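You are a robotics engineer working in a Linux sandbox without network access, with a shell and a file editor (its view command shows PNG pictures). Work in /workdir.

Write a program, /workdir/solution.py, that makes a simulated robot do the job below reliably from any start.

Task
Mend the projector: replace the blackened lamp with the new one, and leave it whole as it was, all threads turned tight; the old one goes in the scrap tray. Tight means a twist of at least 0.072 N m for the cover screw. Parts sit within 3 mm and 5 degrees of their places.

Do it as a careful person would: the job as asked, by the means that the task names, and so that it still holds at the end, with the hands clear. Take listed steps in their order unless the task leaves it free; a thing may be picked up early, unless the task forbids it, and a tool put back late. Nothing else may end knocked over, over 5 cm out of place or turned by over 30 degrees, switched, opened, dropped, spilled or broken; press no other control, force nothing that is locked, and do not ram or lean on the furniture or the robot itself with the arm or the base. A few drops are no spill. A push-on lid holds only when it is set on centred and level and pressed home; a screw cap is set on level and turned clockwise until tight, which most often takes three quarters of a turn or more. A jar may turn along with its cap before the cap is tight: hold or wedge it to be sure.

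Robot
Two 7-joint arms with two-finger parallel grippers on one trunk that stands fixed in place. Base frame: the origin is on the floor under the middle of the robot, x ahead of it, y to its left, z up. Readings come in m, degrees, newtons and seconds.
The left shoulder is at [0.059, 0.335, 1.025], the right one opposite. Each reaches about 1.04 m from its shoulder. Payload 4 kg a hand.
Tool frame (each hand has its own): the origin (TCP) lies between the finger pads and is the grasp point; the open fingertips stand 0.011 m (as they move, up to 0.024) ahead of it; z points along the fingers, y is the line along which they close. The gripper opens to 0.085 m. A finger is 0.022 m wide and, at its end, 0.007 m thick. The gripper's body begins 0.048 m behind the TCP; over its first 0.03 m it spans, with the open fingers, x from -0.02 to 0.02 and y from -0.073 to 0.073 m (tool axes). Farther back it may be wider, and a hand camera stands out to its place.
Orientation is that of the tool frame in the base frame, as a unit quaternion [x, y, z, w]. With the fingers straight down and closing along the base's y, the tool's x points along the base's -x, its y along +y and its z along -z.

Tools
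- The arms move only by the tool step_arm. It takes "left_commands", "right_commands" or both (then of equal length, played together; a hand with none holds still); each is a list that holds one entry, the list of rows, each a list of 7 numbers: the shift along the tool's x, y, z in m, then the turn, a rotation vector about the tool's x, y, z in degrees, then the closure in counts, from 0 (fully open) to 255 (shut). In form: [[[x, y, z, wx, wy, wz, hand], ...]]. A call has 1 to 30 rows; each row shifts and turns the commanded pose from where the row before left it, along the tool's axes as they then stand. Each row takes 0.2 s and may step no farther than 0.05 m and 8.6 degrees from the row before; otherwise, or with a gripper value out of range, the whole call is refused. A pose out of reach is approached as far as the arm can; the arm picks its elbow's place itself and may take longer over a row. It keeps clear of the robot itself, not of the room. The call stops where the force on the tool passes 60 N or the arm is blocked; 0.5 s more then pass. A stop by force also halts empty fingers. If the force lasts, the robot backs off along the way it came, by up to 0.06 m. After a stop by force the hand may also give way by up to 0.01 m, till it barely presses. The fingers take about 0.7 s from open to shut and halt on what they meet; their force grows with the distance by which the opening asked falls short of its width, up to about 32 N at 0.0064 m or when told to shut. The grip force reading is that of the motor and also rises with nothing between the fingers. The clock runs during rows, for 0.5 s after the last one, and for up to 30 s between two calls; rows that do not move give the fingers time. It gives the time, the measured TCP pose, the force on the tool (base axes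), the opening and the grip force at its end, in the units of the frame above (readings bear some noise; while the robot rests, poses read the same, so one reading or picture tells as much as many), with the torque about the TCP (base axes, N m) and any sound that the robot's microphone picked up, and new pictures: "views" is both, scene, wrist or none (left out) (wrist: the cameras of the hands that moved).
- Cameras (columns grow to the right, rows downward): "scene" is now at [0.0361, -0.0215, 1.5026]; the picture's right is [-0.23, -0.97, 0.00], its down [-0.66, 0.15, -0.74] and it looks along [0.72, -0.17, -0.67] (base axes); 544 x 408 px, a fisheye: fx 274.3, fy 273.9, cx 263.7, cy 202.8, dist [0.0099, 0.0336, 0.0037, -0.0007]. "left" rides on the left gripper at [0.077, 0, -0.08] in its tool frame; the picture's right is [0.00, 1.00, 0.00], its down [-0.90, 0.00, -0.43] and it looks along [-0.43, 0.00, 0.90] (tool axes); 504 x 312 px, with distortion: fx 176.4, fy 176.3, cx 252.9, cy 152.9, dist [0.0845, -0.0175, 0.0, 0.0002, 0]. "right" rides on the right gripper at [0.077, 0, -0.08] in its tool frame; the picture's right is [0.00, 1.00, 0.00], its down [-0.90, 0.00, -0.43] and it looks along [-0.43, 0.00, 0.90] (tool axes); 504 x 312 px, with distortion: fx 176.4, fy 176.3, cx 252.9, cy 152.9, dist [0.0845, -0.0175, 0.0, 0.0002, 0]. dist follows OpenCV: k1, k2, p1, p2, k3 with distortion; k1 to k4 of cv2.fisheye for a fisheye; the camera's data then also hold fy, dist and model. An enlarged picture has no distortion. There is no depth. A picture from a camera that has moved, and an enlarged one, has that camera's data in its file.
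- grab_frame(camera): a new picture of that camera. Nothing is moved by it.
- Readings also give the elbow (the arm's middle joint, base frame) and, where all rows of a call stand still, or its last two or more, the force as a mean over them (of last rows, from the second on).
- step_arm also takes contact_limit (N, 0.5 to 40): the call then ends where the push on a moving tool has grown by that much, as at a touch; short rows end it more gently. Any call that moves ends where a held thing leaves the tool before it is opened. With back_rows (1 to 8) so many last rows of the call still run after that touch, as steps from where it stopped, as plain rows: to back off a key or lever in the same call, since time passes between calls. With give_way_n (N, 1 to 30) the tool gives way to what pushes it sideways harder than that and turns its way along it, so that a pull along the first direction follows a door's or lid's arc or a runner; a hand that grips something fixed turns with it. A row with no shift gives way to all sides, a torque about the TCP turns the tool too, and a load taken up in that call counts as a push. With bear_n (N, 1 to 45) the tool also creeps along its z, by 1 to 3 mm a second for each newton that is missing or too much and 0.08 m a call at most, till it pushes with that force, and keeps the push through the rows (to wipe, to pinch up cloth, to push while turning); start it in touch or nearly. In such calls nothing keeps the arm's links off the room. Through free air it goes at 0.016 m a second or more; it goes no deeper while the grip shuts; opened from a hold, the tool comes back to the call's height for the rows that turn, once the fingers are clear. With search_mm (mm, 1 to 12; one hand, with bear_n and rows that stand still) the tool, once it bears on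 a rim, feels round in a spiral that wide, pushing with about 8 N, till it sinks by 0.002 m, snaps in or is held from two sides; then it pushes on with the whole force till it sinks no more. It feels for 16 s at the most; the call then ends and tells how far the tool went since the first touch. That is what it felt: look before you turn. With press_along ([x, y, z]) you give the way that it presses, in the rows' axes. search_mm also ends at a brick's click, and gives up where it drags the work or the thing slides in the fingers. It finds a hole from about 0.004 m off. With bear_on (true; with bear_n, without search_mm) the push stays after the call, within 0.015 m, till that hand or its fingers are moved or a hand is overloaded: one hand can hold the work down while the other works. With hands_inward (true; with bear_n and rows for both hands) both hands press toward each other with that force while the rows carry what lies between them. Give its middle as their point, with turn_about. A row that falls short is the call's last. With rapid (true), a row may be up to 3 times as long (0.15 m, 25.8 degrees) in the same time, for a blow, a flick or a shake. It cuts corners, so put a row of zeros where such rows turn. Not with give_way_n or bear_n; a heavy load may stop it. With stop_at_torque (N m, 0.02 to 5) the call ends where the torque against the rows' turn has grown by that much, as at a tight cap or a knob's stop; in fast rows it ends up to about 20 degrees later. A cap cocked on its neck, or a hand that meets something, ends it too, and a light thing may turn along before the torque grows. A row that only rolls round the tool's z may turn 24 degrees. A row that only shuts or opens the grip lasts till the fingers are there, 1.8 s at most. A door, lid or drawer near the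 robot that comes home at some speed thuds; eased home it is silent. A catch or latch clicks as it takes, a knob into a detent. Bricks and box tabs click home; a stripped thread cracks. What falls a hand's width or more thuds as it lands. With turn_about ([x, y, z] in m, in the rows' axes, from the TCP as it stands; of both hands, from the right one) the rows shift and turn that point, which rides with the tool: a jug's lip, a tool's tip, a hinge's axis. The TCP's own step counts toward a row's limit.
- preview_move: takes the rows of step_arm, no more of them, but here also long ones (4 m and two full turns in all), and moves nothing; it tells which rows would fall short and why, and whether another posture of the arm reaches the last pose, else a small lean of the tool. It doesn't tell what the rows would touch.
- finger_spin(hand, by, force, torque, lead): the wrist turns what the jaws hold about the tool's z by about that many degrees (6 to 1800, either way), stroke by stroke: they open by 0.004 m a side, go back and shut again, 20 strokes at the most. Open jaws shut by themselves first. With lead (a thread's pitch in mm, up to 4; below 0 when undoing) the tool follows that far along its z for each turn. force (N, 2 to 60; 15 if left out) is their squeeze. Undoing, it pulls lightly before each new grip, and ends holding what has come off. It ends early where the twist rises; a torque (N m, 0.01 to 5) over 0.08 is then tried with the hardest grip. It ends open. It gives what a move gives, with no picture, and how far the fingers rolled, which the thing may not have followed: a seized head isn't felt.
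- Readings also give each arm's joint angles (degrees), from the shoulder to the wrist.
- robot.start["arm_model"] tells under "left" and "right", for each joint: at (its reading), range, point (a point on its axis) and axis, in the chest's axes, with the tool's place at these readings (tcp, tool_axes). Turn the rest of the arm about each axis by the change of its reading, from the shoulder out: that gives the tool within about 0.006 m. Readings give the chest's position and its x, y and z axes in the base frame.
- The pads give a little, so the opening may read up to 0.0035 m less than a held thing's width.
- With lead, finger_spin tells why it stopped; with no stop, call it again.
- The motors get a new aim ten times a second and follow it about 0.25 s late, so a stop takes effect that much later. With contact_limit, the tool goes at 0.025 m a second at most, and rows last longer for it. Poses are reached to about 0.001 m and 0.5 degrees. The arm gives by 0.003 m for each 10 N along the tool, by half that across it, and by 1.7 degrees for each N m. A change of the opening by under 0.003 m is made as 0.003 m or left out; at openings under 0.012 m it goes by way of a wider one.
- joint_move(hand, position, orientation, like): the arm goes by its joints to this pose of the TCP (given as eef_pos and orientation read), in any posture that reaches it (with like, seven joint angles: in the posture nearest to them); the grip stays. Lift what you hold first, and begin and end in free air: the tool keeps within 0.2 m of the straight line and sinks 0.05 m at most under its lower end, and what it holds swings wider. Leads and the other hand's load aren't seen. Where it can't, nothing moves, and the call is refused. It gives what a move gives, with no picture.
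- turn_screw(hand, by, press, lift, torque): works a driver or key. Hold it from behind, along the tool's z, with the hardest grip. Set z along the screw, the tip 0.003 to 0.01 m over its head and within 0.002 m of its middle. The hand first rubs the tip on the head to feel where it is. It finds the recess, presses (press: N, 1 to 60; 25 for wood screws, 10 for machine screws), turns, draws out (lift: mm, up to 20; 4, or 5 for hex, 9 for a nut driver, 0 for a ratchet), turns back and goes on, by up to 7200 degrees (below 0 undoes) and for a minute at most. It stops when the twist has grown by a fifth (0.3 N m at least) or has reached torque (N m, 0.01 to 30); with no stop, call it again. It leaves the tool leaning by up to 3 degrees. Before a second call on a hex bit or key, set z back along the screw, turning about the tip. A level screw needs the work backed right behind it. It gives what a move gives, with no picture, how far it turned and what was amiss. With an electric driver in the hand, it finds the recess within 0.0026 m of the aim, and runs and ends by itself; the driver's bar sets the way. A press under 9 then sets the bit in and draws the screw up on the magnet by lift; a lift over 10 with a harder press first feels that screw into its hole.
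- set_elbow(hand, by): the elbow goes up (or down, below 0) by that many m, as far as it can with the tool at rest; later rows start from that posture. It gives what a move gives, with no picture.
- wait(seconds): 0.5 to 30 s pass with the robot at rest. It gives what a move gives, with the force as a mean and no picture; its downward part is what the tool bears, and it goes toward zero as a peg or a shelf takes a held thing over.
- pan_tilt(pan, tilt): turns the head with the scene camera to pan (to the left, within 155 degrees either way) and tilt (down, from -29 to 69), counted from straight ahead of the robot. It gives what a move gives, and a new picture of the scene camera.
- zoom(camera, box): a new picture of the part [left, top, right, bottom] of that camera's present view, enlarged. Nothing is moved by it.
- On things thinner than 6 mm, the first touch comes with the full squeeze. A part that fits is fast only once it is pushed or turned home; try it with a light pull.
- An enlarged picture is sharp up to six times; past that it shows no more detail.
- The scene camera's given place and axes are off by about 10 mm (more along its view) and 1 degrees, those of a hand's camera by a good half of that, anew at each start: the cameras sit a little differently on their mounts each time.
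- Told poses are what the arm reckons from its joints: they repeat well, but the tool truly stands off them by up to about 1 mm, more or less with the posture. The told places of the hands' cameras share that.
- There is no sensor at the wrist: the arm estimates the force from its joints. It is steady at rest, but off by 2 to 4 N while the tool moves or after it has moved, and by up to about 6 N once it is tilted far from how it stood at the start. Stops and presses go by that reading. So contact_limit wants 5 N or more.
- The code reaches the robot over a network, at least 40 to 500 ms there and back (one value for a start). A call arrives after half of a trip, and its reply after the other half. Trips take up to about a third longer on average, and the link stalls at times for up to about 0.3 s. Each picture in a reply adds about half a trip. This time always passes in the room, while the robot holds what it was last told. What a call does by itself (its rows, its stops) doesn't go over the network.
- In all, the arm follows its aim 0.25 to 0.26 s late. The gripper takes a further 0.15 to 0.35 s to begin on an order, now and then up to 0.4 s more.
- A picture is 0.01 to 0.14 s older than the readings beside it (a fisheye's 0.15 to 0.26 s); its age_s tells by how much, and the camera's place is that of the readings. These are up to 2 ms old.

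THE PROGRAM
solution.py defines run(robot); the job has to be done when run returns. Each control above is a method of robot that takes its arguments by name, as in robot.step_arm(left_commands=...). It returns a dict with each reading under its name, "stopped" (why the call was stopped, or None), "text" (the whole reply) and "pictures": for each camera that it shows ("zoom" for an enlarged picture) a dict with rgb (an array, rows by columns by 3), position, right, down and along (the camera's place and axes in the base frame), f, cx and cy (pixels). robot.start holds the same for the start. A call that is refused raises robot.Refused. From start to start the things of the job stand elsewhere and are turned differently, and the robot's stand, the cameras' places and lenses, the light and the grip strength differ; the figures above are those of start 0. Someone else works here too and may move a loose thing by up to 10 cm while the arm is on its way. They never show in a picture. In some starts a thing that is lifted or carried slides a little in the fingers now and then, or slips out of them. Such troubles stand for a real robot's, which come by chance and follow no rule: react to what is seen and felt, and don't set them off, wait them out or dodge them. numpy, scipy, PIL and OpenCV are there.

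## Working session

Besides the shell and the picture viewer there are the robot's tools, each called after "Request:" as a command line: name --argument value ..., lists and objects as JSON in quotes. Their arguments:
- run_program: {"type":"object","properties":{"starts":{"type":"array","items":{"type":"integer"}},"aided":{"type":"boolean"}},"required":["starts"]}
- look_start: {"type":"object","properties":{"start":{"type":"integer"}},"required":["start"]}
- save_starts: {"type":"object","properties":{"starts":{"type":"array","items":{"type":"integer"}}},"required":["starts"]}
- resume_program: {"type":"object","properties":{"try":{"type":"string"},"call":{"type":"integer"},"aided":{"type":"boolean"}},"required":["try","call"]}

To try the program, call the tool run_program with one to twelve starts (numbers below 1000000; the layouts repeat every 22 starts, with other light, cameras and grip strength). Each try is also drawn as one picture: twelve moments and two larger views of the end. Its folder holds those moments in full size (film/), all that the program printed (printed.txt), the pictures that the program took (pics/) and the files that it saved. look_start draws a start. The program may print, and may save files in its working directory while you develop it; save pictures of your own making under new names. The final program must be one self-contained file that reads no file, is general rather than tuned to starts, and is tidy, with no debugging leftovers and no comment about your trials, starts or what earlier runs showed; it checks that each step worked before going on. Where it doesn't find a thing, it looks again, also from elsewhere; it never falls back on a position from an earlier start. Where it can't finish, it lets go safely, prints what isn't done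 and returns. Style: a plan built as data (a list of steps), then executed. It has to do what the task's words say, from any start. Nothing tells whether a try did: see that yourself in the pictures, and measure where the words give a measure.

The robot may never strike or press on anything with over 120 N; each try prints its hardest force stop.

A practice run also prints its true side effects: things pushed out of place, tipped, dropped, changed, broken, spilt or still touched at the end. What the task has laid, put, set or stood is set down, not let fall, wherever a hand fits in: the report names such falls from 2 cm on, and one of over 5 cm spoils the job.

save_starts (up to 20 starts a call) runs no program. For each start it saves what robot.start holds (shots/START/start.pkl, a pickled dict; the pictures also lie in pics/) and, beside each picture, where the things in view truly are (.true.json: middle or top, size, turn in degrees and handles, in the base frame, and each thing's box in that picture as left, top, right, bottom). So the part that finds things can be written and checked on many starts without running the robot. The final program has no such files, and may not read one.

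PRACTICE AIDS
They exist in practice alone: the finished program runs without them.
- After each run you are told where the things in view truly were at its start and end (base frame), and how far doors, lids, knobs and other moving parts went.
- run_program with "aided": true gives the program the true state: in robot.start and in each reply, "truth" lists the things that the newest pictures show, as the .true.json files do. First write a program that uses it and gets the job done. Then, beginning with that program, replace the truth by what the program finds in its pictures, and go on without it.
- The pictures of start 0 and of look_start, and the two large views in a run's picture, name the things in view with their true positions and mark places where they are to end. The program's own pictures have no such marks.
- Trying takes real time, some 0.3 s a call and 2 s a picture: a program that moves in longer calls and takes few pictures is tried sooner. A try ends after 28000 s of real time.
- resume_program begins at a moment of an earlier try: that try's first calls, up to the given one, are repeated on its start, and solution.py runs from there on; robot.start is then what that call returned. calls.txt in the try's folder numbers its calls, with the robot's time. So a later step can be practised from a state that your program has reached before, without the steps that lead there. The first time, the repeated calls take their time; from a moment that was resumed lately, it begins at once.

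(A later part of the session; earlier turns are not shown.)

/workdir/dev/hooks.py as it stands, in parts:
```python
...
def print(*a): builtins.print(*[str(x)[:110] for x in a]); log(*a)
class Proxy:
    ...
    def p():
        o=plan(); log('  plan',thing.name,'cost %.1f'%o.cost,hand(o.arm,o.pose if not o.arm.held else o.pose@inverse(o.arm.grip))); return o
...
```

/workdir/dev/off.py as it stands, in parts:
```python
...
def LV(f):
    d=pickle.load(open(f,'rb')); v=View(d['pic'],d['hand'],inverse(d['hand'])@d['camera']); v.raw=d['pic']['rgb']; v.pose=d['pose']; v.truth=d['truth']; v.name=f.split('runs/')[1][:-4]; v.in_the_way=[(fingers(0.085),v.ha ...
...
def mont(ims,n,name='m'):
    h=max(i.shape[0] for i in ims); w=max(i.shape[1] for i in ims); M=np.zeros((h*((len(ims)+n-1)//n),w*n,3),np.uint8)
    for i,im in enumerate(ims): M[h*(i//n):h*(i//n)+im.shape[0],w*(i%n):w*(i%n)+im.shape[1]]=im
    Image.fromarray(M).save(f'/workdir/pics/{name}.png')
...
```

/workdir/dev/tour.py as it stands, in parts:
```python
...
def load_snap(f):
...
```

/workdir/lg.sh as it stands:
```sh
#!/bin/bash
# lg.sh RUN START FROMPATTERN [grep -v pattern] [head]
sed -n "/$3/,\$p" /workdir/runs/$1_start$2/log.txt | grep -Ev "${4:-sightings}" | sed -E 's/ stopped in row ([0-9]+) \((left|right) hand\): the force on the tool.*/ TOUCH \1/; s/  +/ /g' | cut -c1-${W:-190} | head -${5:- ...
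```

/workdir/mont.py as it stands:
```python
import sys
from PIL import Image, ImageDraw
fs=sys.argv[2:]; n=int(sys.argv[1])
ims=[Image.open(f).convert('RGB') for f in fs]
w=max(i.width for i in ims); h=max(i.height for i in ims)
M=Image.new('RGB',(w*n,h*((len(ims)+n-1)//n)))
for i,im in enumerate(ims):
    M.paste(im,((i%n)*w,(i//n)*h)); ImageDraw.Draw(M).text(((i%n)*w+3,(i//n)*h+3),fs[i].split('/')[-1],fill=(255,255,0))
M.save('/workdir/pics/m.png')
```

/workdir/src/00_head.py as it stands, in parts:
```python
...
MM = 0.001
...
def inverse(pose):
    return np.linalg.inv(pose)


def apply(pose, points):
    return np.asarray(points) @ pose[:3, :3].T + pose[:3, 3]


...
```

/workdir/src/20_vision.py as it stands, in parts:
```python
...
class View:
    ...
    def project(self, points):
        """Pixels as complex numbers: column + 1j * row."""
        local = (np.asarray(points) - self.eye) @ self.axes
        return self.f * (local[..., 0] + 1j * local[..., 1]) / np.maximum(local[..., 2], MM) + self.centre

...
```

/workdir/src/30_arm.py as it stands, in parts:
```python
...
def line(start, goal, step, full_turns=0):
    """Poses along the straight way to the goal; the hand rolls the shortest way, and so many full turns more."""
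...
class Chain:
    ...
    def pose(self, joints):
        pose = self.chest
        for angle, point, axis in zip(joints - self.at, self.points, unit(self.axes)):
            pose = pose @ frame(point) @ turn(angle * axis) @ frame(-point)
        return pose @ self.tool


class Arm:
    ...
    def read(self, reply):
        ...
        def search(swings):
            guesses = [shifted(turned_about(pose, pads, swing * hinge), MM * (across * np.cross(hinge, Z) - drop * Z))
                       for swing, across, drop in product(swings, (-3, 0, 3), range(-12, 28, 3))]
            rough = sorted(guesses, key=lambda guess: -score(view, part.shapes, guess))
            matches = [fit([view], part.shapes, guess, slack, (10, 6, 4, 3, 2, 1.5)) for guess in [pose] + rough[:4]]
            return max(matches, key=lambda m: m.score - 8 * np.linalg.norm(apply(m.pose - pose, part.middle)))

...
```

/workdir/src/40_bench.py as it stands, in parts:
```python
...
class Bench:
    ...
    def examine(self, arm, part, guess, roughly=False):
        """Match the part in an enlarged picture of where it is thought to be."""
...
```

```bash
cd /workdir; W=215 ./lg.sh 076 122 'STEP 11' 'sightings' 40
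```

```text
 915 c462 STEP 11 take the heat shield off real 1015
 930 c468 ELBOW [-31.3, 20.9, -31.0, 83.6, 11.2, 78.7, 143.9] [-18.6, 18.6, -12.1, 84.1, 4.3, 77.8, 150.3] None
 931 c470 spots v072 45 [(0.75, 0.45), (0.74, 0.49), (0.56, 0.23), (0.56, 0.27), (0.55, 0.33), (0.71, 0.43), (0.61, -0.27), (0.75, 0.41), (0.71, 0.47)]
 931 c470 plan projector cost 1.0 left [ 0.5949 -0.0205 0.8742] tilt 0 posture [ 0.662 54.181 0. 73.848 -72.262]
 938 c473 examine left projector v073 score 0.90 [ 0.5952 -0.0197 0.8078] d 0.23 err [ 0.7 -0.2 0.6] yaw -105.1/-105.0 tilt 0.0/0
 957 c483 taken heat shield w 0.0389 g 31.8 j [30.8, 51.3, -7.1, 42.6, 5.6, 86.6, 69.3]
 957 c484 grip heat shield v074 sc 0.53 moved [-0.5 0.4 0.1] turn [ 0.1 -0. -0. ] w 0.0389 new err [ 0.2 -0.1 1. ] yaw 75.2/-105.0 tilt 0.1/0
 970 c489 ELBOW [31.2, 36.9, 32.6, 88.3, -21.8, 61.0, -67.4] [28.4, 36.1, 27.8, 88.2, -18.5, 60.2, -70.0] None
 970 c489 TROUBLE the heat shield slipped out of the fingers ['set_aside', 'carry', 'put', 'go', 'travel', 'raise_elbow', 'read']
 977 c493 STEP 11 take the heat shield off real 1054
 982 c495 ELBOW [73.1, 36.8, 37.8, 85.7, 18.8, 72.3, -106.9] [57.8, 33.5, 11.8, 85.0, 32.2, 77.7, -118.7] None
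 983 c497 examine left heat shield v075 score 0.18 [0.6317 0.2226 0.7638] d 0.30 err [344.9 130.1 730.8] yaw 116.6/-111.0 tilt 90.0/180
 983 c498 examine left heat shield v076 score 0.29 [0.6107 0.2605 0.7628] d 0.30 err [344.6 106. 729.8] yaw -79.8/-111.0 tilt 90.0/180
 1010 c512 examine left heat shield v078 score 0.59 [0.5831 0.12 0.7626] d 0.24 no truth
 1010 c513 examine left heat shield v079 score 0.53 [0.585 0.131 0.7624] d 0.24 no truth
 1019 c517 examine left heat shield v080 score 0.43 [ 0.4676 -0.4001 0.764 ] d 0.29 no truth
 1019 c518 examine left heat shield v081 score 0.52 [ 0.4694 -0.4005 0.7637] d 0.29 no truth
 1027 c522 examine left heat shield v082 score 0.37 [ 0.7483 -0.1648 0.7632] d 0.24 no truth
 1027 c523 examine left heat shield v083 score 0.30 [ 0.748 -0.1648 0.7611] d 0.24 no truth
 1052 c536 examine right heat shield v085 score 0.59 [ 0.6729 -0.1743 0.7651] d 0.26 no truth
 1052 c537 examine right heat shield v086 score 0.56 [ 0.6727 -0.1744 0.7655] d 0.26 no truth
 1059 c541 examine right heat shield v087 score 0.49 [ 0.6795 -0.2417 0.7615] d 0.25 no truth
 1059 c542 examine right heat shield v088 score 0.49 [ 0.6797 -0.2421 0.7603] d 0.25 no truth
 1070 c546 ELBOW [38.6, 39.0, 41.3, 71.1, -8.9, 70.6, -43.3] [28.3, 35.8, 20.8, 70.5, 5.0, 70.3, -53.2] None
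 1074 c548 ELBOW [40.6, 57.9, 38.1, 41.7, 7.2, 98.3, -104.4] [32.7, 55.6, 11.6, 40.9, 27.0, 101.1, -113.3] None
 1076 c550 examine right heat shield v089 score 0.31 [ 0.6327 -0.377 0.7623] d 0.27 no truth
 1076 c551 examine right heat shield v090 score 0.32 [ 0.6363 -0.38 0.7623] d 0.28 no truth
 1089 c556 ELBOW [-21.8, 27.9, -38.4, 83.1, 26.7, 78.3, 69.7] [-18.0, 26.6, -31.9, 83.1, 23.5, 77.2, 72.4] None
 1093 c558 ELBOW [-40.7, 24.3, -47.1, 83.5, 18.6, 80.2, 137.2] [-36.7, 22.5, -40.1, 83.6, 15.4, 79.4, 140.1] None
 1108 c567 ELBOW [-37.0, 34.4, -35.5, 80.1, -2.5, 67.7, 114.4] [-17.7, 29.8, -2.3, 81.1, -21.9, 70.8, 129.9] None
 1112 c570 examine right heat shield v092 score 0.57 [ 0.6794 -0.2358 0.7647] d 0.24 no truth
 1112 c571 examine right heat shield v093 score 0.57 [ 0.6792 -0.237 0.7663] d 0.23 no truth
 1119 c575 examine right heat shield v094 score 0.61 [ 0.6739 -0.1726 0.7605] d 0.27 no truth
 1119 c576 examine right heat shield v095 score 0.61 [ 0.6782 -0.214 0.7592] d 0.25 no truth
 1133 c583 examine left heat shield v096 score 0.52 [0.5736 0.1221 0.7628] d 0.26 no truth
 1133 c584 examine left heat shield v097 score 0.56 [0.5727 0.1218 0.7625] d 0.26 no truth
 1133 c584 STEP 12 put the blackened lamp in the scrap tray real 1158
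 1133 c584 plan projector cost 1.2 left [ 0.5952 -0.0197 0.8555] tilt 0 posture [ 0.658 55.109 0. 71.325 -71.603]
 1142 c588 examine left projector v098 score 0.87 [ 0.5953 -0.0196 0.8078] d 0.21 err [ 0.7 -0.1 0.6] yaw -105.0/-105.0 tilt 0.0/0
 1158 c597 taken blackened lamp w 0.0248 g 31.9 j [35.8, 51.1, 7.4, 46.2, -5.7, 83.0, 74.2]
```

```bash
cd /workdir; W=230 ./lg.sh 076 116 'STEP 16' 'sightings' 60
```

```text
 1186 c655 STEP 16 put the first screw back and run it in real 1237
 1186 c655 plan pair of pegs cost 2.8 right [ 0.7664 -0.2112 0.7864] tilt 20 posture [ 0.626 58.376 14.682 40.909 -38.744]
 1208 c665 examine right pair of pegs v104 score 0.67 [ 0.7674 -0.2327 0.7601] d 0.16 err [-1.3 0.9 0.1] yaw -87.0/-87.0
 1208 c666 head v105 score 0.91 off [-0. -1.4 0. ] true [([0.8, 0.6, 0.7], -18.0, 0)]
 1219 c673 right 26 {'contact_limit': 6} [0.7661, -0.2115, 0.7902] F [0.8, 0.1, 2.7] T 0.28 w 0.0 g 11.0 j [19, 58, 11, 65, 0, 39, -30] TOUCH 8
 1227 c678 pinched w 0.0088 g 20.8 right [ 0.7662 -0.2119 0.7991] tilt 20 posture [ 0.628 57.47 14.49 42.704 -39.075]
 1227 c678 plan projector cost 0.9 right [0.5854 0.0013 0.9124] tilt 20 posture [ 0.566 38.364 16.191 46.107 46.056]
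 1230 c680 right 6 {} [0.6684, -0.1191, 0.8477] F [1.2, -0.5, 1.3] T 0.27 w 0.0 g 16.6 j [16, 46, -6, 78, 5, 41, 2] stopped in row 6 (right hand): the held thing left the tool; the comma 
 1230 c680 TROUBLE the cover screw slipped out of the fingers ['run_screw_in', 'move_screw', 'insert_screw', 'ap', 'approach', 'go', 'travel', 'follow', 'pl', 'play', 'read']
 1237 c684 STEP 16 put the first screw back and run it in real 1268
 1241 c691 specks v106 12 [0.28, 0.23, 0.22, 0.22, 0.21] true [[]]
 1241 c691 specks v107 12 [0.28, 0.23, 0.23, 0.22, 0.18] true [[]]
 1241 c691 specks v108 12 [0.3, 0.29, 0.23, 0.2, 0.19] true []
 1241 c691 specks v109 12 [0.29, 0.25, 0.24, 0.22, 0.21] true []
 1253 c694 ELBOW [-14.0, 41.2, -32.2, 68.5, -2.3, 64.2, 66.5] [0.1, 37.3, -3.7, 69.4, -23.4, 67.0, 80.1] None
 1255 c696 examine right cover screw v110 score 0.37 [ 0.6626 -0.1167 0.7523] d 0.15 tilt 68 axis -156 true [([-19.9, 8.9, -0.4], -84.0, 68)]
 1255 c697 examine right cover screw v111 score 0.35 [ 0.663 -0.1221 0.7523] d 0.15 tilt 68 axis 161 true [([-19.5, 2.4, -0.4], -84.0, 68)]
 1262 c701 examine right cover screw v112 score 0.42 [ 0.4853 -0.0929 0.7443] d 0.15 tilt 68 axis -5 true []
 1262 c702 examine right cover screw v113 score 0.44 [ 0.4852 -0.0926 0.7443] d 0.15 tilt 68 axis -4 true []
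 1271 c706 examine right cover screw v114 score 0.25 [ 0.7657 -0.2608 0.7643] d 0.16 tilt 68 axis -107 true [([-1.8, -3.2, 4.6], -10.0, 0)]
 1271 c707 examine right cover screw v115 score 0.20 [ 0.7648 -0.2609 0.7643] d 0.16 tilt 68 axis 60 true [([-4.0, -6.4, 4.6], -10.0, 0)]
 1278 c711 examine right cover screw v116 score 0.31 [ 0.7583 -0.0609 0.7643] d 0.16 tilt 68 axis -83 true []
 1278 c712 examine right cover screw v117 score 0.44 [ 0.7567 -0.0604 0.7523] d 0.17 tilt 68 axis -71 true []
 1285 c716 examine right cover screw v118 score 0.27 [ 0.7694 -0.2132 0.7643] d 0.15 tilt 68 axis 8 true []
 1285 c717 examine right cover screw v119 score 0.38 [ 0.7661 -0.2102 0.7628] d 0.16 tilt 37 axis -73 true []
 1293 c721 examine right cover screw v120 score 0.41 [ 0.6087 -0.0388 0.7523] d 0.15 tilt 68 axis -151 true []
 1293 c722 examine right cover screw v121 score 0.40 [ 0.6081 -0.0361 0.7523] d 0.15 tilt 68 axis 180 true []
 1300 c726 examine right cover screw v122 score 0.32 [ 0.7669 -0.1432 0.7643] d 0.15 tilt 68 axis 123 true []
 1300 c727 examine right cover screw v123 score 0.35 [ 0.7648 -0.1428 0.7643] d 0.15 tilt 68 axis 11 true []
 1307 c731 examine right cover screw v124 score 0.23 [ 0.7046 -0.2981 0.7523] d 0.15 tilt 68 axis 89 true []
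 1307 c732 examine right cover screw v125 score 0.30 [ 0.7052 -0.298 0.7443] d 0.16 tilt 68 axis 153 true []
 1315 c740 specks v126 12 [0.33, 0.28, 0.25, 0.23, 0.23] true []
 1315 c740 specks v127 12 [0.21, 0.21, 0.21, 0.2, 0.19] true []
 1315 c740 specks v128 12 [0.32, 0.3, 0.24, 0.23, 0.23] true [[]]
 1315 c740 specks v129 12 [0.29, 0.24, 0.23, 0.22, 0.22] true [[]]
 1327 c744 examine right cover screw v130 score 0.33 [0.5783 0.0535 0.8878] d 0.15 tilt 68 axis -120 true []
 1327 c745 examine right cover screw v131 score 0.41 [0.5794 0.0527 0.8878] d 0.15 tilt 68 axis -102 true []
 1334 c749 examine right cover screw v132 score 0.47 [0.4552 0.0275 0.7443] d 0.15 tilt 68 axis -50 true []
 1334 c750 examine right cover screw v133 score 0.52 [0.4552 0.0274 0.7443] d 0.15 tilt 68 axis -48 true []
 1341 c754 examine right cover screw v134 score 0.29 [0.5947 0.0189 0.8878] d 0.15 tilt 68 axis 61 true []
 1341 c755 examine right cover screw v135 score 0.34 [0.5908 0.0211 0.8878] d 0.15 tilt 68 axis -119 true []
 1347 c759 examine right cover screw v136 score 0.38 [0.6323 0.0706 0.8878] d 0.16 tilt 68 axis 74 true []
 1347 c760 examine right cover screw v137 score 0.39 [0.6324 0.0732 0.8878] d 0.16 tilt 68 axis -128 true []
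 1349 c762 examine right cover screw v138 score 0.36 [0.6048 0.0402 0.8878] d 0.15 tilt 68 axis 79 true []
 1349 c763 examine right cover screw v139 score 0.37 [0.6045 0.0401 0.8878] d 0.15 tilt 68 axis 79 true []
 1356 c767 examine right cover screw v140 score 0.42 [ 0.5959 -0.0295 0.7443] d 0.15 tilt 68 axis 69 true []
 1356 c768 examine right cover screw v141 score 0.42 [ 0.5981 -0.0309 0.7443] d 0.16 tilt 68 axis 62 true []
 1364 c772 examine right cover screw v142 score 0.37 [ 0.7044 -0.0328 0.7523] d 0.15 tilt 68 axis 104 true []
 1364 c773 examine right cover screw v143 score 0.26 [ 0.7031 -0.0335 0.7523] d 0.15 tilt 68 axis 87 true []
 1371 c777 examine right cover screw v144 score 0.30 [ 0.6664 -0.0344 0.7523] d 0.15 tilt 68 axis -29 true []
 1371 c778 examine right cover screw v145 score 0.31 [ 0.6714 -0.0337 0.7523] d 0.16 tilt 68 axis -29 true []
 1378 c786 specks v146 12 [0.27, 0.25, 0.25, 0.21, 0.18] true [[]]
 1378 c786 specks v147 12 [0.21, 0.18, 0.0, 0.0] true []
 1378 c786 specks v148 12 [0.3, 0.27, 0.27, 0.25, 0.22] true []
 1378 c786 specks v149 12 [0.28, 0.21, 0.19, 0.19, 0.18] true []
 1389 c790 examine right cover screw v150 score 0.35 [ 0.4835 -0.271 0.7443] d 0.15 tilt 68 axis -2 true []
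 1389 c791 examine right cover screw v151 score 0.41 [ 0.4841 -0.2714 0.7443] d 0.15 tilt 68 axis 6 true []
 1397 c795 examine right cover screw v152 score 0.38 [ 0.4885 -0.1928 0.7436] d 0.16 tilt 180 axis 0 true []
 1397 c796 examine right cover screw v153 score 0.48 [ 0.4866 -0.2008 0.7443] d 0.16 tilt 68 axis -1 true []
 1404 c800 examine right cover screw v154 score 0.41 [ 0.484 -0.2035 0.7443] d 0.15 tilt 68 axis 178 true []
```

```bash
cd /workdir; python3 mont.py 2 runs/076_start116/v106_specks.jpg runs/076_start116/v110_coverscrew.jpg runs/076_start116/v128_specks.jpg runs/076_start116/v146_specks.jpg; grep "examine.*cover screw" runs/076_start116/log.txt | awk '$9>0.52' | cut -c1-200 | head -20; grep -c "examine.*cover screw" runs/076_start116/log.txt
```

```text
 1428 c815   examine right cover screw v160 score 0.56 [0.5447 0.0087 0.8065] d 0.15 tilt 68 axis -111 true []
 1470 c844   examine right cover screw v173 score 0.54 [ 0.4161 -0.1862  0.7443] d 0.15 tilt 68 axis 176 true []
 1533 c882   examine left cover screw v187 score 0.53 [ 0.4241 -0.184   0.7443] d 0.15 tilt 68 axis 169 true []
 1533 c883   examine left cover screw v188 score 0.55 [ 0.424  -0.184   0.7443] d 0.15 tilt 68 axis 171 true []
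 1614 c930   examine right cover screw v202 score 0.53 [ 0.6199 -0.0325  0.7523] d 0.15 tilt 68 axis 155 true []
 1765 c1030   examine right cover screw v243 score 0.59 [ 0.4423 -0.185   0.7443] d 0.15 tilt 68 axis -175 true []
 1819 c1062   examine right cover screw v255 score 0.56 [ 0.3279 -0.1068  0.7443] d 0.15 tilt 68 axis 45 true []
 1819 c1063   examine right cover screw v256 score 0.63 [ 0.3293 -0.1068  0.7443] d 0.15 tilt 68 axis -162 true []
 1892 c1105   examine left cover screw v270 score 0.55 [ 0.3343 -0.0992  0.7443] d 0.15 tilt 68 axis -23 true []
 1892 c1106   examine left cover screw v271 score 0.55 [ 0.3362 -0.1     0.7443] d 0.15 tilt 68 axis 45 true []
 1917 c1118   examine right cover screw v274 score 0.55 [ 0.3401 -0.0882  0.7443] d 0.15 tilt 68 axis 180 true []
 1938 c1128   examine left cover screw v277 score 0.55 [ 0.3473 -0.0846  0.7443] d 0.15 tilt 68 axis -165 true []
 2423 c1449   examine right cover screw v403 score 0.53 [ 0.5521 -0.5757  0.7443] d 0.16 tilt 68 axis 147 true []
 2567 c1548   examine right cover screw v443 score 0.55 [0.4488 0.0251 0.7443] d 0.15 tilt 68 axis -5 true []
 2567 c1549   examine right cover screw v444 score 0.53 [0.4491 0.025  0.7443] d 0.15 tilt 68 axis 2 true []
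 2692 c1634   examine right cover screw v479 score 0.58 [ 0.4161 -0.1876  0.7443] d 0.15 tilt 68 axis -180 true []
 2692 c1635   examine right cover screw v480 score 0.60 [ 0.4161 -0.1876  0.7443] d 0.15 tilt 68 axis 168 true []
 2774 c1684   examine right cover screw v498 score 0.55 [ 0.6197 -0.0329  0.7523] d 0.15 tilt 68 axis 157 true []
 2774 c1685   examine right cover screw v499 score 0.53 [ 0.6198 -0.0326  0.7523] d 0.15 tilt 68 axis 154 true []
 2858 c1743   examine right cover screw v523 score 0.54 [0.4476 0.0248 0.7443] d 0.15 tilt 68 axis 14 true []
599
```

View /workdir/pics/m.png

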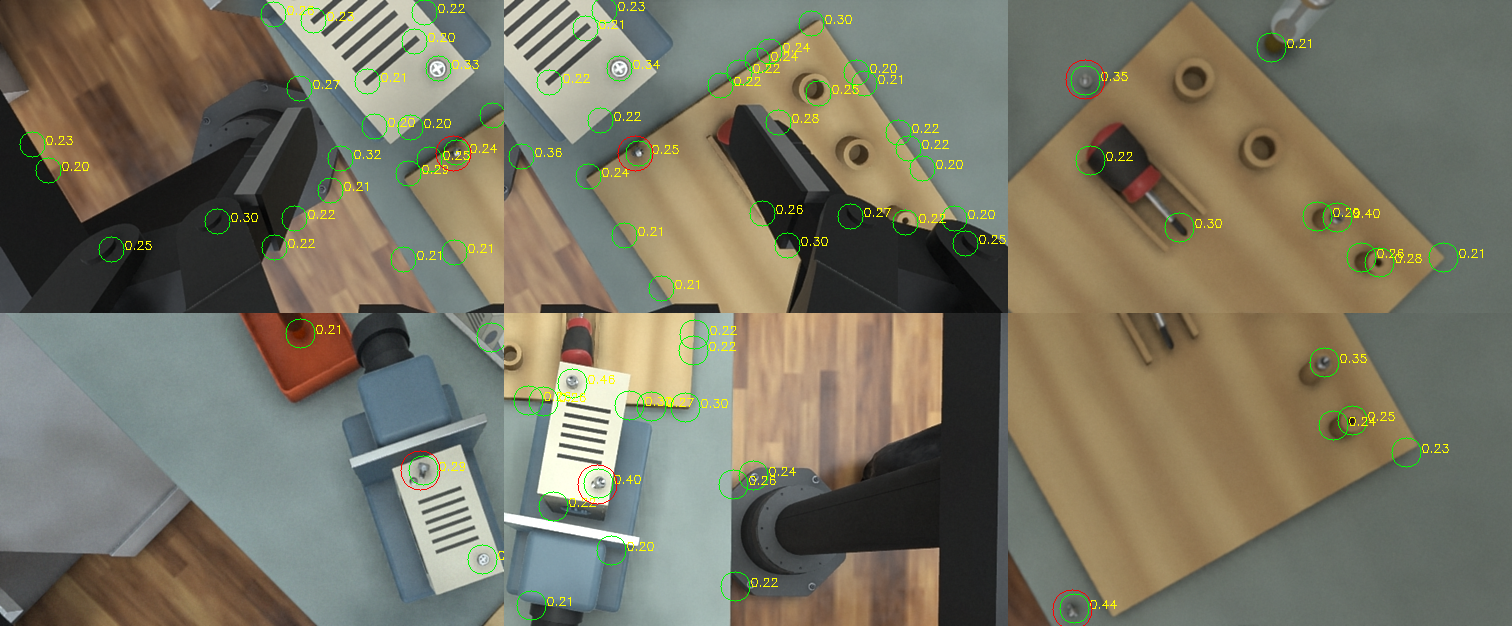

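```bash
cd /workdir; for d in runs/0{6[3-9],7[0-6]}_start*; do [ -f $d/log.txt ] || continue; grep -q "STEP 0 " $d/log.txt || continue; ok=$(grep -c "is mended" $d/log.txt); grep "TROUBLE.*slipped" $d/log.txt | grep -v "'td'" | tr -d "'" | sed -E "s/slipped out of the fingers//; s/, (pl|play|read)//g; s/TROUBLE the//" | awk -v d=${d#runs/} -v ok=$ok '{print d,ok,$0}' | cut -c1-170; done; ls -d runs/0{6[3-9],7[0-6]}_start* | while read d; do grep -q "STEP 0 " $d/log.txt 2>/dev/null && echo $d; done | wc -l
```

```text
063_start1 0   168 c105  screwdriver  [drive_screws, take_driver, take, feel_to]
063_start1 0   220 c143  screwdriver  [drive_screws, drive, turn_joints, joint_move]
063_start10 0   337 c194  screwdriver  [drive_screws, drive, turn_joints, joint_move]
063_start3 0   151 c103  screwdriver  [drive_screws, drive, turn_joints, joint_move]
063_start3 0  1135 c641  heat shield  [fit_part, carry, take, move]
063_start3 0  2029 c1169  screwdriver  [drive_screws, drive, turn_joints, joint_move]
063_start4 1  1273 c689  cover screw  [run_screw_in, move_screw, insert_screw, ap, approach, go, travel, move]
063_start4 1  1811 c1026  screwdriver  [drive_screws, take_driver, take, move]
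063_start8 0   735 c396  cover  [set_aside, carry, put, go, travel, move]
063_start8 0  1874 c1018  screwdriver  [drive_screws, put_driver_back, carry, put, go, travel, move]
063_start8 0  2223 c1204  screwdriver  [drive_screws, put_driver_back, carry, put, go, travel, move]
070_start2 1   616 c385  screwdriver  [put_driver_back, put_driver_back, carry, put, feel_to]
070_start3 1   152 c111  screwdriver  [drive_screwsy_driver, take_driver, take, move]
070_start3 1   293 c208  screwdriver  [put_driver_back, put_driver_back, swivel_driver, go, travel, move]
071_start16 0   183 c108  screwdriver  [drive_screwsy_driver, swivel_driver, go, travel, move]
071_start5 1  1286 c714  cover screw  [run_screw_in, move_screw, insert_screw, ap, approach, go, travel, move]
071_start5 1  1881 c1030  screwdriver  [put_driver_back, swivel_driver, move]
072_start1 0   168 c106  screwdriver  [drive_screwsy_driver, take_driver, take, move]
072_start10 0  1139 c658  cover screw  [run_screw_in, move_screw, insert_screw, ap, approach, go, travel, move]
072_start3 1   915 c548  heat shield  [fit_part, carry, put, ap, approach, go, travel, move]
072_start4 1  1564 c870  screwdriver  [drive_screwsy_driver, swivel_driver, go, travel, move]
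074_start101 1  1640 c981  screwdriver  [drive_screwsy_driver, take_driver, carry, put, go, travel, move]
074_start106 0  1305 c788  cover screw  [run_screw_in, move_screw, insert_screw, ap, approach, go, travel, move]
074_start111 1  1670 c939  screwdriver  [put_driver_back, carry, put, feel_to]
076_start115 1  1175 c748  cover screw  [run_screw_in, move_screw, insert_screw, ap, approach, go, travel, follow]
076_start116 0  1230 c680  cover screw  [run_screw_in, move_screw, insert_screw, ap, approach, go, travel, follow]
076_start122 0   970 c489  heat shield  [set_aside, carry, put, go, travel, raise_elbow]
76
```

```bash
cd /workdir; sed -n 484,492p runs/076_start122/calls.txt; python3 - <<'EOF'
exec(open('/workdir/dev/tour.py').read())
j=load_snap('/workdir/runs/076_start122/snap_trouble_c489.pkl'); print(j.shield.lost_at,j.shield.origin[:3,3],j.arms[0].pose[:3,3],j.tray.pose[:3,3])
EOF
ls runs/076_start122/film; grep -h -A8 "heat shield slipped" runs/0[67]*/log.txt | grep "examine.*shield" | cut -c1-170 | head
```

```text
484 957.6 s zoom
485 959.3 s step_arm
486 962.0 s step_arm
487 964.9 s step_arm
488 967.6 s step_arm
489 969.6 s set_elbow
490 971.1 s step_arm
491 973.5 s step_arm
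492 975.0 s step_arm
[0.5557 0.2281 0.8627] [ 0.5952 -0.0197  0.8078] [0.5559 0.2284 0.8962] [0.6868 0.268  0.732 ]
00_0s.png
01_81s.png
02_165s.png
03_322s.png
04_615s.png
05_844s.png
06_1108s.png
07_1426s.png
08_1777s.png
09_2022s.png
10_2304s.png
11_2313s.png
 1147 c648   examine right heat shield v098 score 0.33 [ 0.7134 -0.3877  0.7614] d 0.32 err [-21.5 -57.1  -6.6] yaw 81.2/-76.0 tilt 90.0/90
 1147 c649   examine right heat shield v099 score 0.25 [ 0.7157 -0.3865  0.7622] d 0.32 err [-20.1 -55.8  -5.8] yaw 82.7/-76.0 tilt 90.0/90
 1149 c651   examine right heat shield v100 score 0.37 [ 0.6627 -0.3198  0.7612] d 0.27 err [-45.3 -13.8  -6.8] yaw 14.0/-76.0 tilt 90.0/90
 1149 c652   examine right heat shield v101 score 0.36 [ 0.6629 -0.32    0.7604] d 0.27 err [-45.1 -14.1  -7.6] yaw 13.8/-76.0 tilt 90.0/90
 1168 c662   examine right heat shield v103 score 0.93 [ 0.708  -0.306   0.7659] d 0.24 err [ 0.   0.2 -2.1] yaw 14.3/-76.0 tilt 90.0/90
 1168 c663   examine right heat shield v104 score 0.94 [ 0.7079 -0.3072  0.7665] d 0.24 err [-0.1 -1.  -1.5] yaw 14.3/-76.0 tilt 90.0/90
  923 c553   examine right heat shield v084 score 0.87 [ 0.6923 -0.406   0.7624] d 0.33 err [-0.2  0.9 -4.6] yaw 94.4/-176.0 tilt 90.0/91
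  923 c554   examine right heat shield v085 score 0.92 [ 0.6869 -0.3411  0.7646] d 0.29 err [-0.5 -0.  -2.4] yaw -85.6/-176.0 tilt 90.0/91
  942 c561   examine right heat shield v087 score 0.94 [ 0.6874 -0.3401  0.7673] d 0.22 err [0.  1.  0.3] yaw -85.5/-176.0 tilt 90.0/91
  983 c497   examine left heat shield v075 score 0.18 [0.6317 0.2226 0.7638] d 0.30 err [344.9 130.1 730.8] yaw 116.6/-111.0 tilt 90.0/180
```

```bash
cd /workdir; for d in 063_start4 071_start5 072_start10 074_start106 076_start115 076_start116; do echo == $d; grep -m1 -B6 "TROUBLE the cover screw slipped.*travel" runs/$d/log.txt | grep -v "plan\|TROUBLE\|examine" | sed -E 's/stopped in row ([0-9]+).*/ROW \1/; s/  +/ /g' | cut -c1-170; done; echo; for d in 070_start3 071_start16 072_start1 072_start4 074_start101 072_start3 063_start8 063_start3; do echo == $d; grep -E "taken|TROUBLE.*slipped" runs/$d/log.txt | grep -B1 slipped | cut -c1-70; done
```

```text
== 063_start4
 1256 c679 head v102 score 0.93 off [-3. 0.4 0. ] true [([0.6, 0.8, 0.7], 103.0, 0)]
 1268 c686 right 26 {'contact_limit': 6} [0.8197, -0.3457, 0.7856] F [0.9, -1.2, 1.1] T 0.15 w 0.0137 g 0.5 j [8, 64, 26, 55, -34, 47, 23] ROW 14
 1271 c688 pinched w 0.0087 g 39.8 right [ 0.8203 -0.3466 0.7974] tilt 20 posture [ 0.659 62.065 44.994 6.008]
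 1273 c689 right 6 {} [0.8198, -0.347, 0.9398] F [0.3, 0.6, -1.7] T 0.0 w 0.0 g 28.9 j [7, 56, 28, 43, -29, 66, 16] ROW 6
== 071_start5
 1259 c697 head v108 score 0.87 off [2.9 1.3 0. ] true [([0.5, -1.0, 0.7], 84.0, 0)]
 1271 c704 right 26 {'contact_limit': 6} [0.7829, -0.3452, 0.7898] F [0.4, 1.6, 1.0] T -0.23 w 0.0 g 30.0 j [14, 61, 25, 61, -13, 45, -31] ROW 12
 1282 c712 pinched w 0.0087 g 40.1 right [ 0.7816 -0.3451 0.799 ] tilt 20 posture [ 0.64 59.047 16.659 46.447 -48.631]
 1286 c714 right 16 {} [0.7186, -0.2121, 0.9595] F [1.3, -0.5, -2.2] T 0.09 w 0.0 g 31.6 j [15, 46, 11, 55, -8, 69, 6] ROW 7
== 072_start10
 1116 c642 head v111 score 0.89 off [1.1 0.5 0. ] true [([1.1, 1.5, 1.3], -169.0, 0)]
 1127 c649 left 26 {'contact_limit': 6} [0.8933, 0.3212, 0.7891] F [0.6, -1.0, -0.6] T 0.05 w 0.0 g 26.2 j [0, 68, -3, 45, 4, 37, -3] ROW 10
 1137 c657 pinched w 0.0088 g 31.8 left [0.8934 0.3218 0.7972] tilt 30 posture [ 0.679 67.338 0.704 36.447 1.038]
 1139 c658 left 6 {} [0.8935, 0.3212, 0.9603] F [0.6, -0.6, -0.2] T -0.01 w 0.0 g 25.8 j [0, 60, -4, 33, 4, 57, -1] ROW 6
== 074_start106
 1285 c774 head v127 score 0.95 off [ 0.5 -0.7 0. ] true [([-0.0, 0.9, 0.4], 59.0, 0)]
 1294 c781 right 26 {'contact_limit': 6} [0.7615, -0.2618, 0.7908] F [-2.3, -1.0, 1.1] T -0.03 w 0.0 g 29.5 j [-10, 63, -19, 56, 0, 53, 62] ROW 10
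 1301 c786 pinched w 0.0086 g 39.3 right [ 0.763 -0.2619 0.7997] tilt 20 posture [ 0.654 60.999 21.133 55.739 72.094]
 1305 c788 right 16 {} [0.639, -0.0393, 0.8954] F [0.0, 0.1, -1.1] T 0.13 w 0.0 g 31.9 j [7, 51, -26, 64, 3, 60, 62] ROW 10
== 076_start115
 1156 c734 head v112 score 0.88 off [-0.3 0.2 0. ] true [([0.7, 0.1, 0.8], 4.0, 0)]
 1163 c738 right 26 {'contact_limit': 6} [0.7821, -0.3458, 0.7897] F [-0.5, -0.6, 1.2] T 0.04 w 0.0 g 28.0 j [13, 60, 22, 62, -12, 43, -26] ROW 13
 1172 c746 pinched w 0.0087 g 37.8 right [ 0.7809 -0.3466 0.7985] tilt 20 posture [ 0.633 58.253 15.76 43.871 -43.106]
 1175 c748 right 8 {} [0.7416, -0.2626, 0.8497] F [-1.9, 0.3, -0.1] T -0.01 w 0.0 g 30.8 j [13, 51, 12, 66, -7, 50, -4] ROW 4
== 076_start116
 1208 c666 head v105 score 0.91 off [-0. -1.4 0. ] true [([0.8, 0.6, 0.7], -18.0, 0)]
 1219 c673 right 26 {'contact_limit': 6} [0.7661, -0.2115, 0.7902] F [0.8, 0.1, 2.7] T 0.28 w 0.0 g 11.0 j [19, 58, 11, 65, 0, 39, -30] ROW 8
 1227 c678 pinched w 0.0088 g 20.8 right [ 0.7662 -0.2119 0.7991] tilt 20 posture [ 0.628 57.47 14.49 42.704 -39.075]
 1230 c680 right 6 {} [0.6684, -0.1191, 0.8477] F [1.2, -0.5, 1.3] T 0.27 w 0.0 g 16.6 j [16, 46, -6, 78, 5, 41, 2] ROW 6

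== 070_start3
  152 c111 TROUBLE the screwdriver slipped out of the fingers ['drive_
  194 c143   taken screwdriver w 0.0355 g 44.9 j [22.2, 70.0, 9.6, 21.
  293 c208 TROUBLE the screwdriver slipped out of the fingers ['put_dr
== 071_start16
  176 c106   taken screwdriver w 0.0355 g 20.1 j [-3.4, 54.6, 11.3, 56
  183 c108 TROUBLE the screwdriver slipped out of the fingers ['drive_
== 072_start1
  168 c106 TROUBLE the screwdriver slipped out of the fingers ['drive_
--
  964 c567   taken cover w 0.0539 g 31.0 j [-40.8, 30.1, 38.8, 103.3, 
 1263 c743 TROUBLE the cover screw slipped out of the fingers ['run_sc
== 072_start4
 1559 c868   taken screwdriver w 0.0346 g 0.1 j [28.8, 66.5, 37.2, 31.
 1564 c870 TROUBLE the screwdriver slipped out of the fingers ['drive_
== 074_start101
 1636 c979   taken screwdriver w 0.0347 g 38.4 j [-3.9, 55.4, -29.8, 6
 1640 c981 TROUBLE the screwdriver slipped out of the fingers ['drive_
== 072_start3
  914 c546   taken heat shield w 0.0389 g 45.0 j [2.0, 49.8, 2.1, 56.3
  915 c548 TROUBLE the heat shield slipped out of the fingers ['fit_pa
== 063_start8
  733 c394   taken cover w 0.054 g 24.9 j [43.5, 48.4, 29.9, 52.5, -21
  735 c396 TROUBLE the cover slipped out of the fingers ['set_aside', 
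--
 1850 c1007   taken screwdriver w 0.0353 g 25.2 j [-11.0, 53.7, -88.5,
 1874 c1018 TROUBLE the screwdriver slipped out of the fingers ['drive
--
 2197 c1193   taken screwdriver w 0.0317 g 25.0 j [5.3, 37.6, -59.3, 8
 2223 c1204 TROUBLE the screwdriver slipped out of the fingers ['drive
== 063_start3
  136 c95   taken screwdriver w 0.0355 g 44.7 j [19.2, 65.2, 18.3, 31.
  151 c103 TROUBLE the screwdriver slipped out of the fingers ['drive_
--
 1076 c602   taken new lamp w 0.0248 g 44.9 j [10.1, 62.8, 1.0, 36.0, 
 1135 c641 TROUBLE the heat shield slipped out of the fingers ['fit_pa
--
 2018 c1163   taken screwdriver w 0.0359 g 44.7 j [21.0, 65.3, 23.2, 3
 2029 c1169 TROUBLE the screwdriver slipped out of the fingers ['drive
```

```bash
cd /workdir; grep -h "  grip " runs/07[1-6]*/log.txt | python3 -c "
import sys,re,numpy as np
for l in sys.stdin:
    m=re.search(r'grip (.*) v\d+ sc ([\d.]+) moved \[(.*?)\] turn \[(.*?)\]',l); mv=np.array(m[3].split(),float); tn=np.array(m[4].split(),float)
    if m[1]!='screwdriver' and np.linalg.norm(mv)>3.5: print(l[:130].rstrip())
" | head -50
```

```text
  204 c116   grip new lamp v025 sc 0.82 moved [-2.9 -0.3  3.3] turn [-0.1  5.3  0.5] w 0.0248 new err [ 0.6  0.6 -2.1] yaw -90.3/4
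 1204 c630   grip cover v097 sc 0.97 moved [ 0.1 -0.7  5.8] turn [ 0.2 -0.3  0.2] w 0.054 new err [ 0.1  0.9 -1. ] yaw -81.1/-81.0
 1211 c634   grip cover v099 sc 0.97 moved [-0.2 -0.2  9.8] turn [ 0.1 -0.  -0.1] w 0.054 new err [ 1.6  0.3 -1. ] yaw -79.8/-80.0
  170 c110   grip new lamp v024 sc 0.83 moved [-6.2  0.3  7.9] turn [-1.5 -1.4  1.5] w 0.0156 new err [ 0.4 -1.1 -9.6] yaw -1.9/-9
 1089 c620   grip cover v101 sc 0.97 moved [ 1.2 -0.3 12.9] turn [ 0.2  1.5 -0. ] w 0.054 new err [-0.3  0.3  0. ] yaw -76.7/-77.0
  987 c574   grip heat shield v091 sc 0.56 moved [ 1.9 -0.2 -5. ] turn [-0.1  0.  -0. ] w 0.0389 new err [1.6 1.1 5.3] yaw -164.9/
  995 c580   grip heat shield v093 sc 0.71 moved [-1.9  0.2  5.2] turn [0.2 0.  0. ] w 0.0389 new err [ 0.2  0.6 -0.8] yaw -91.8/1
  790 c429   grip cover v074 sc 0.97 moved [-0.2 -0.1  4.3] turn [ 0.  -0.3 -0. ] w 0.054 new err [-0.2 -0.6  0.6] yaw -115.4/-116
  700 c384   grip cover v071 sc 0.97 moved [ 0.2 -0.1  5.6] turn [ 0.  -0.1  0. ] w 0.054 new err [ 0.8 -0.1  0.2] yaw -63.5/-63.0
  190 c114   grip new lamp v030 sc 0.85 moved [-3.1  0.4  2.9] turn [ 0.1  5.7 -0.2] w 0.0248 new err [-2.1 -0.1 -1.8] yaw 55.7/14
  179 c123   grip new lamp v024 sc 0.81 moved [-7.8  0.6 10.2] turn [-0.2  1.2  0.2] w 0.0156 new err [  1.2  -0.5 -11.8] yaw 0.1/
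  191 c130   grip new lamp v025 sc 0.80 moved [ 4.8 -0.  -6.6] turn [ 0.8  5.  -0.9] w 0.0156 new err [-0.5  0.4 -1.6] yaw -88.6/1
  246 c165   grip new lamp v029 sc 0.77 moved [-3.7 -0.1  3.9] turn [ 0.5 -2.9 -0.5] w 0.0248 new err [ 0.2  0.3 -1. ] yaw -89.1/-
  919 c504   grip new lamp v082 sc 0.61 moved [-3.2  0.5  2.3] turn [-0.7  0.  -0.3] w 0.0248 new err [ 1.3 -2.1 -3.3] yaw -69.7/8
  978 c539   grip heat shield v087 sc 0.87 moved [0.5 0.8 7.1] turn [-0.5  0.  -0. ] w 0.0383 new err [ 0.1  0.8 -0. ] yaw 78.6/-8
  653 c407   grip cover v065 sc 0.96 moved [-0.1  0.2  3.7] turn [-0.2 -0.  -0. ] w 0.0539 new err [-0.5 -0.7 -0. ] yaw -101.1/-10
  852 c466   grip cover v074 sc 0.97 moved [0.3 0.  6.1] turn [-0.   0.1 -0. ] w 0.0541 new err [-0.2 -0.2  0.1] yaw -118.4/-118.0
 1162 c641   grip cover v101 sc 0.96 moved [-0.2 -0.   5.8] turn [ 0.  -0.1  0. ] w 0.0541 new err [-0.5 -0.7 -0.3] yaw -116.4/-11
  847 c524   grip cover v083 sc 0.94 moved [ 0.  -0.1  5.1] turn [-0.  -0.1 -0. ] w 0.054 new err [0.2 0.7 0.1] yaw -45.5/-46.0 ti
```

```bash
cd /workdir; cat > dev/cr1.py <<'EOF'
exec(open('/workdir/dev/tour.py').read())
j=load_snap('/workdir/runs/076_start116/snap_trouble_c680.pkl'); Pg=j.pegs.pose; print(Pg, inverse(Pg)@j.driver.pose, inverse(Pg)@j.driver.home)
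def ortho(v,z,x0=-200,x1=-60,y0=-125,y1=-45,k=5):
    xs,ys=np.meshgrid(np.arange(x0,x1,1/k),np.arange(y1,y0,-1/k)); p=v.project(apply(Pg,MM*np.dstack([xs,ys,0*xs+z])))
    im=cv2.remap(v.raw,np.float32(p.real),np.float32(p.imag),cv2.INTER_CUBIC)
    for x in range(x0,x1,10): cv2.line(im,((x-x0)*k,0),((x-x0)*k,8),(0,255,0)); cv2.putText(im,str(x),((x-x0)*k,18),0,.3,(255,255,0))
    for y in range(y0+5,y1,5): cv2.line(im,(0,(y1-y)*k),(8,(y1-y)*k),(0,255,0)); cv2.putText(im,str(y),(10,(y1-y)*k+3),0,.3,(255,255,0))
    return im
R='/workdir/runs/076_start116/'
mont([ortho(LV(R+f),z) for f in('v106_specks.pkl','v110_coverscrew.pkl') for z in(-12,-4)],2)
EOF
python3 dev/cr1.py; grep -h "examine.*heat shield" runs/07[0-6]*/log.txt | python3 -c "
import sys,re,numpy as np
g=[];b=[]
for l in sys.stdin:
    s=float(re.search(r'score (\S+)',l)[1]); m=re.search(r'err \[(.*?)\]',l)
    (g if m and np.linalg.norm(np.array(m[1].split(),float))<6 else b).append(s)
print(len(g),sorted(g)[:12],len(b),sorted(b)[-12:])"
```

```text
[[ 0.0522  0.9986  0.      0.7674]
 [-0.9986  0.0522  0.     -0.2327]
 [ 0.      0.      1.      0.7601]
 [ 0.      0.      0.      1.    ]] [[-0.2191  0.0284 -0.9753 -0.089 ]
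 [-0.0075 -0.9996 -0.0275 -0.0814]
 [-0.9757  0.0013  0.2192 -0.0104]
 [ 0.      0.      0.      1.    ]] [[-0.1132 -0.0122 -0.9935 -0.0849]
 [ 0.0014 -0.9999  0.0122 -0.08  ]
 [-0.9936  0.      0.1132 -0.0048]
 [ 0.      0.      0.      1.    ]]
109 [0.7, 0.81, 0.82, 0.82, 0.82, 0.83, 0.83, 0.83, 0.83, 0.84, 0.84, 0.84] 141 [0.63, 0.64, 0.64, 0.64, 0.64, 0.65, 0.66, 0.66, 0.67, 0.68, 0.68, 0.69]
```

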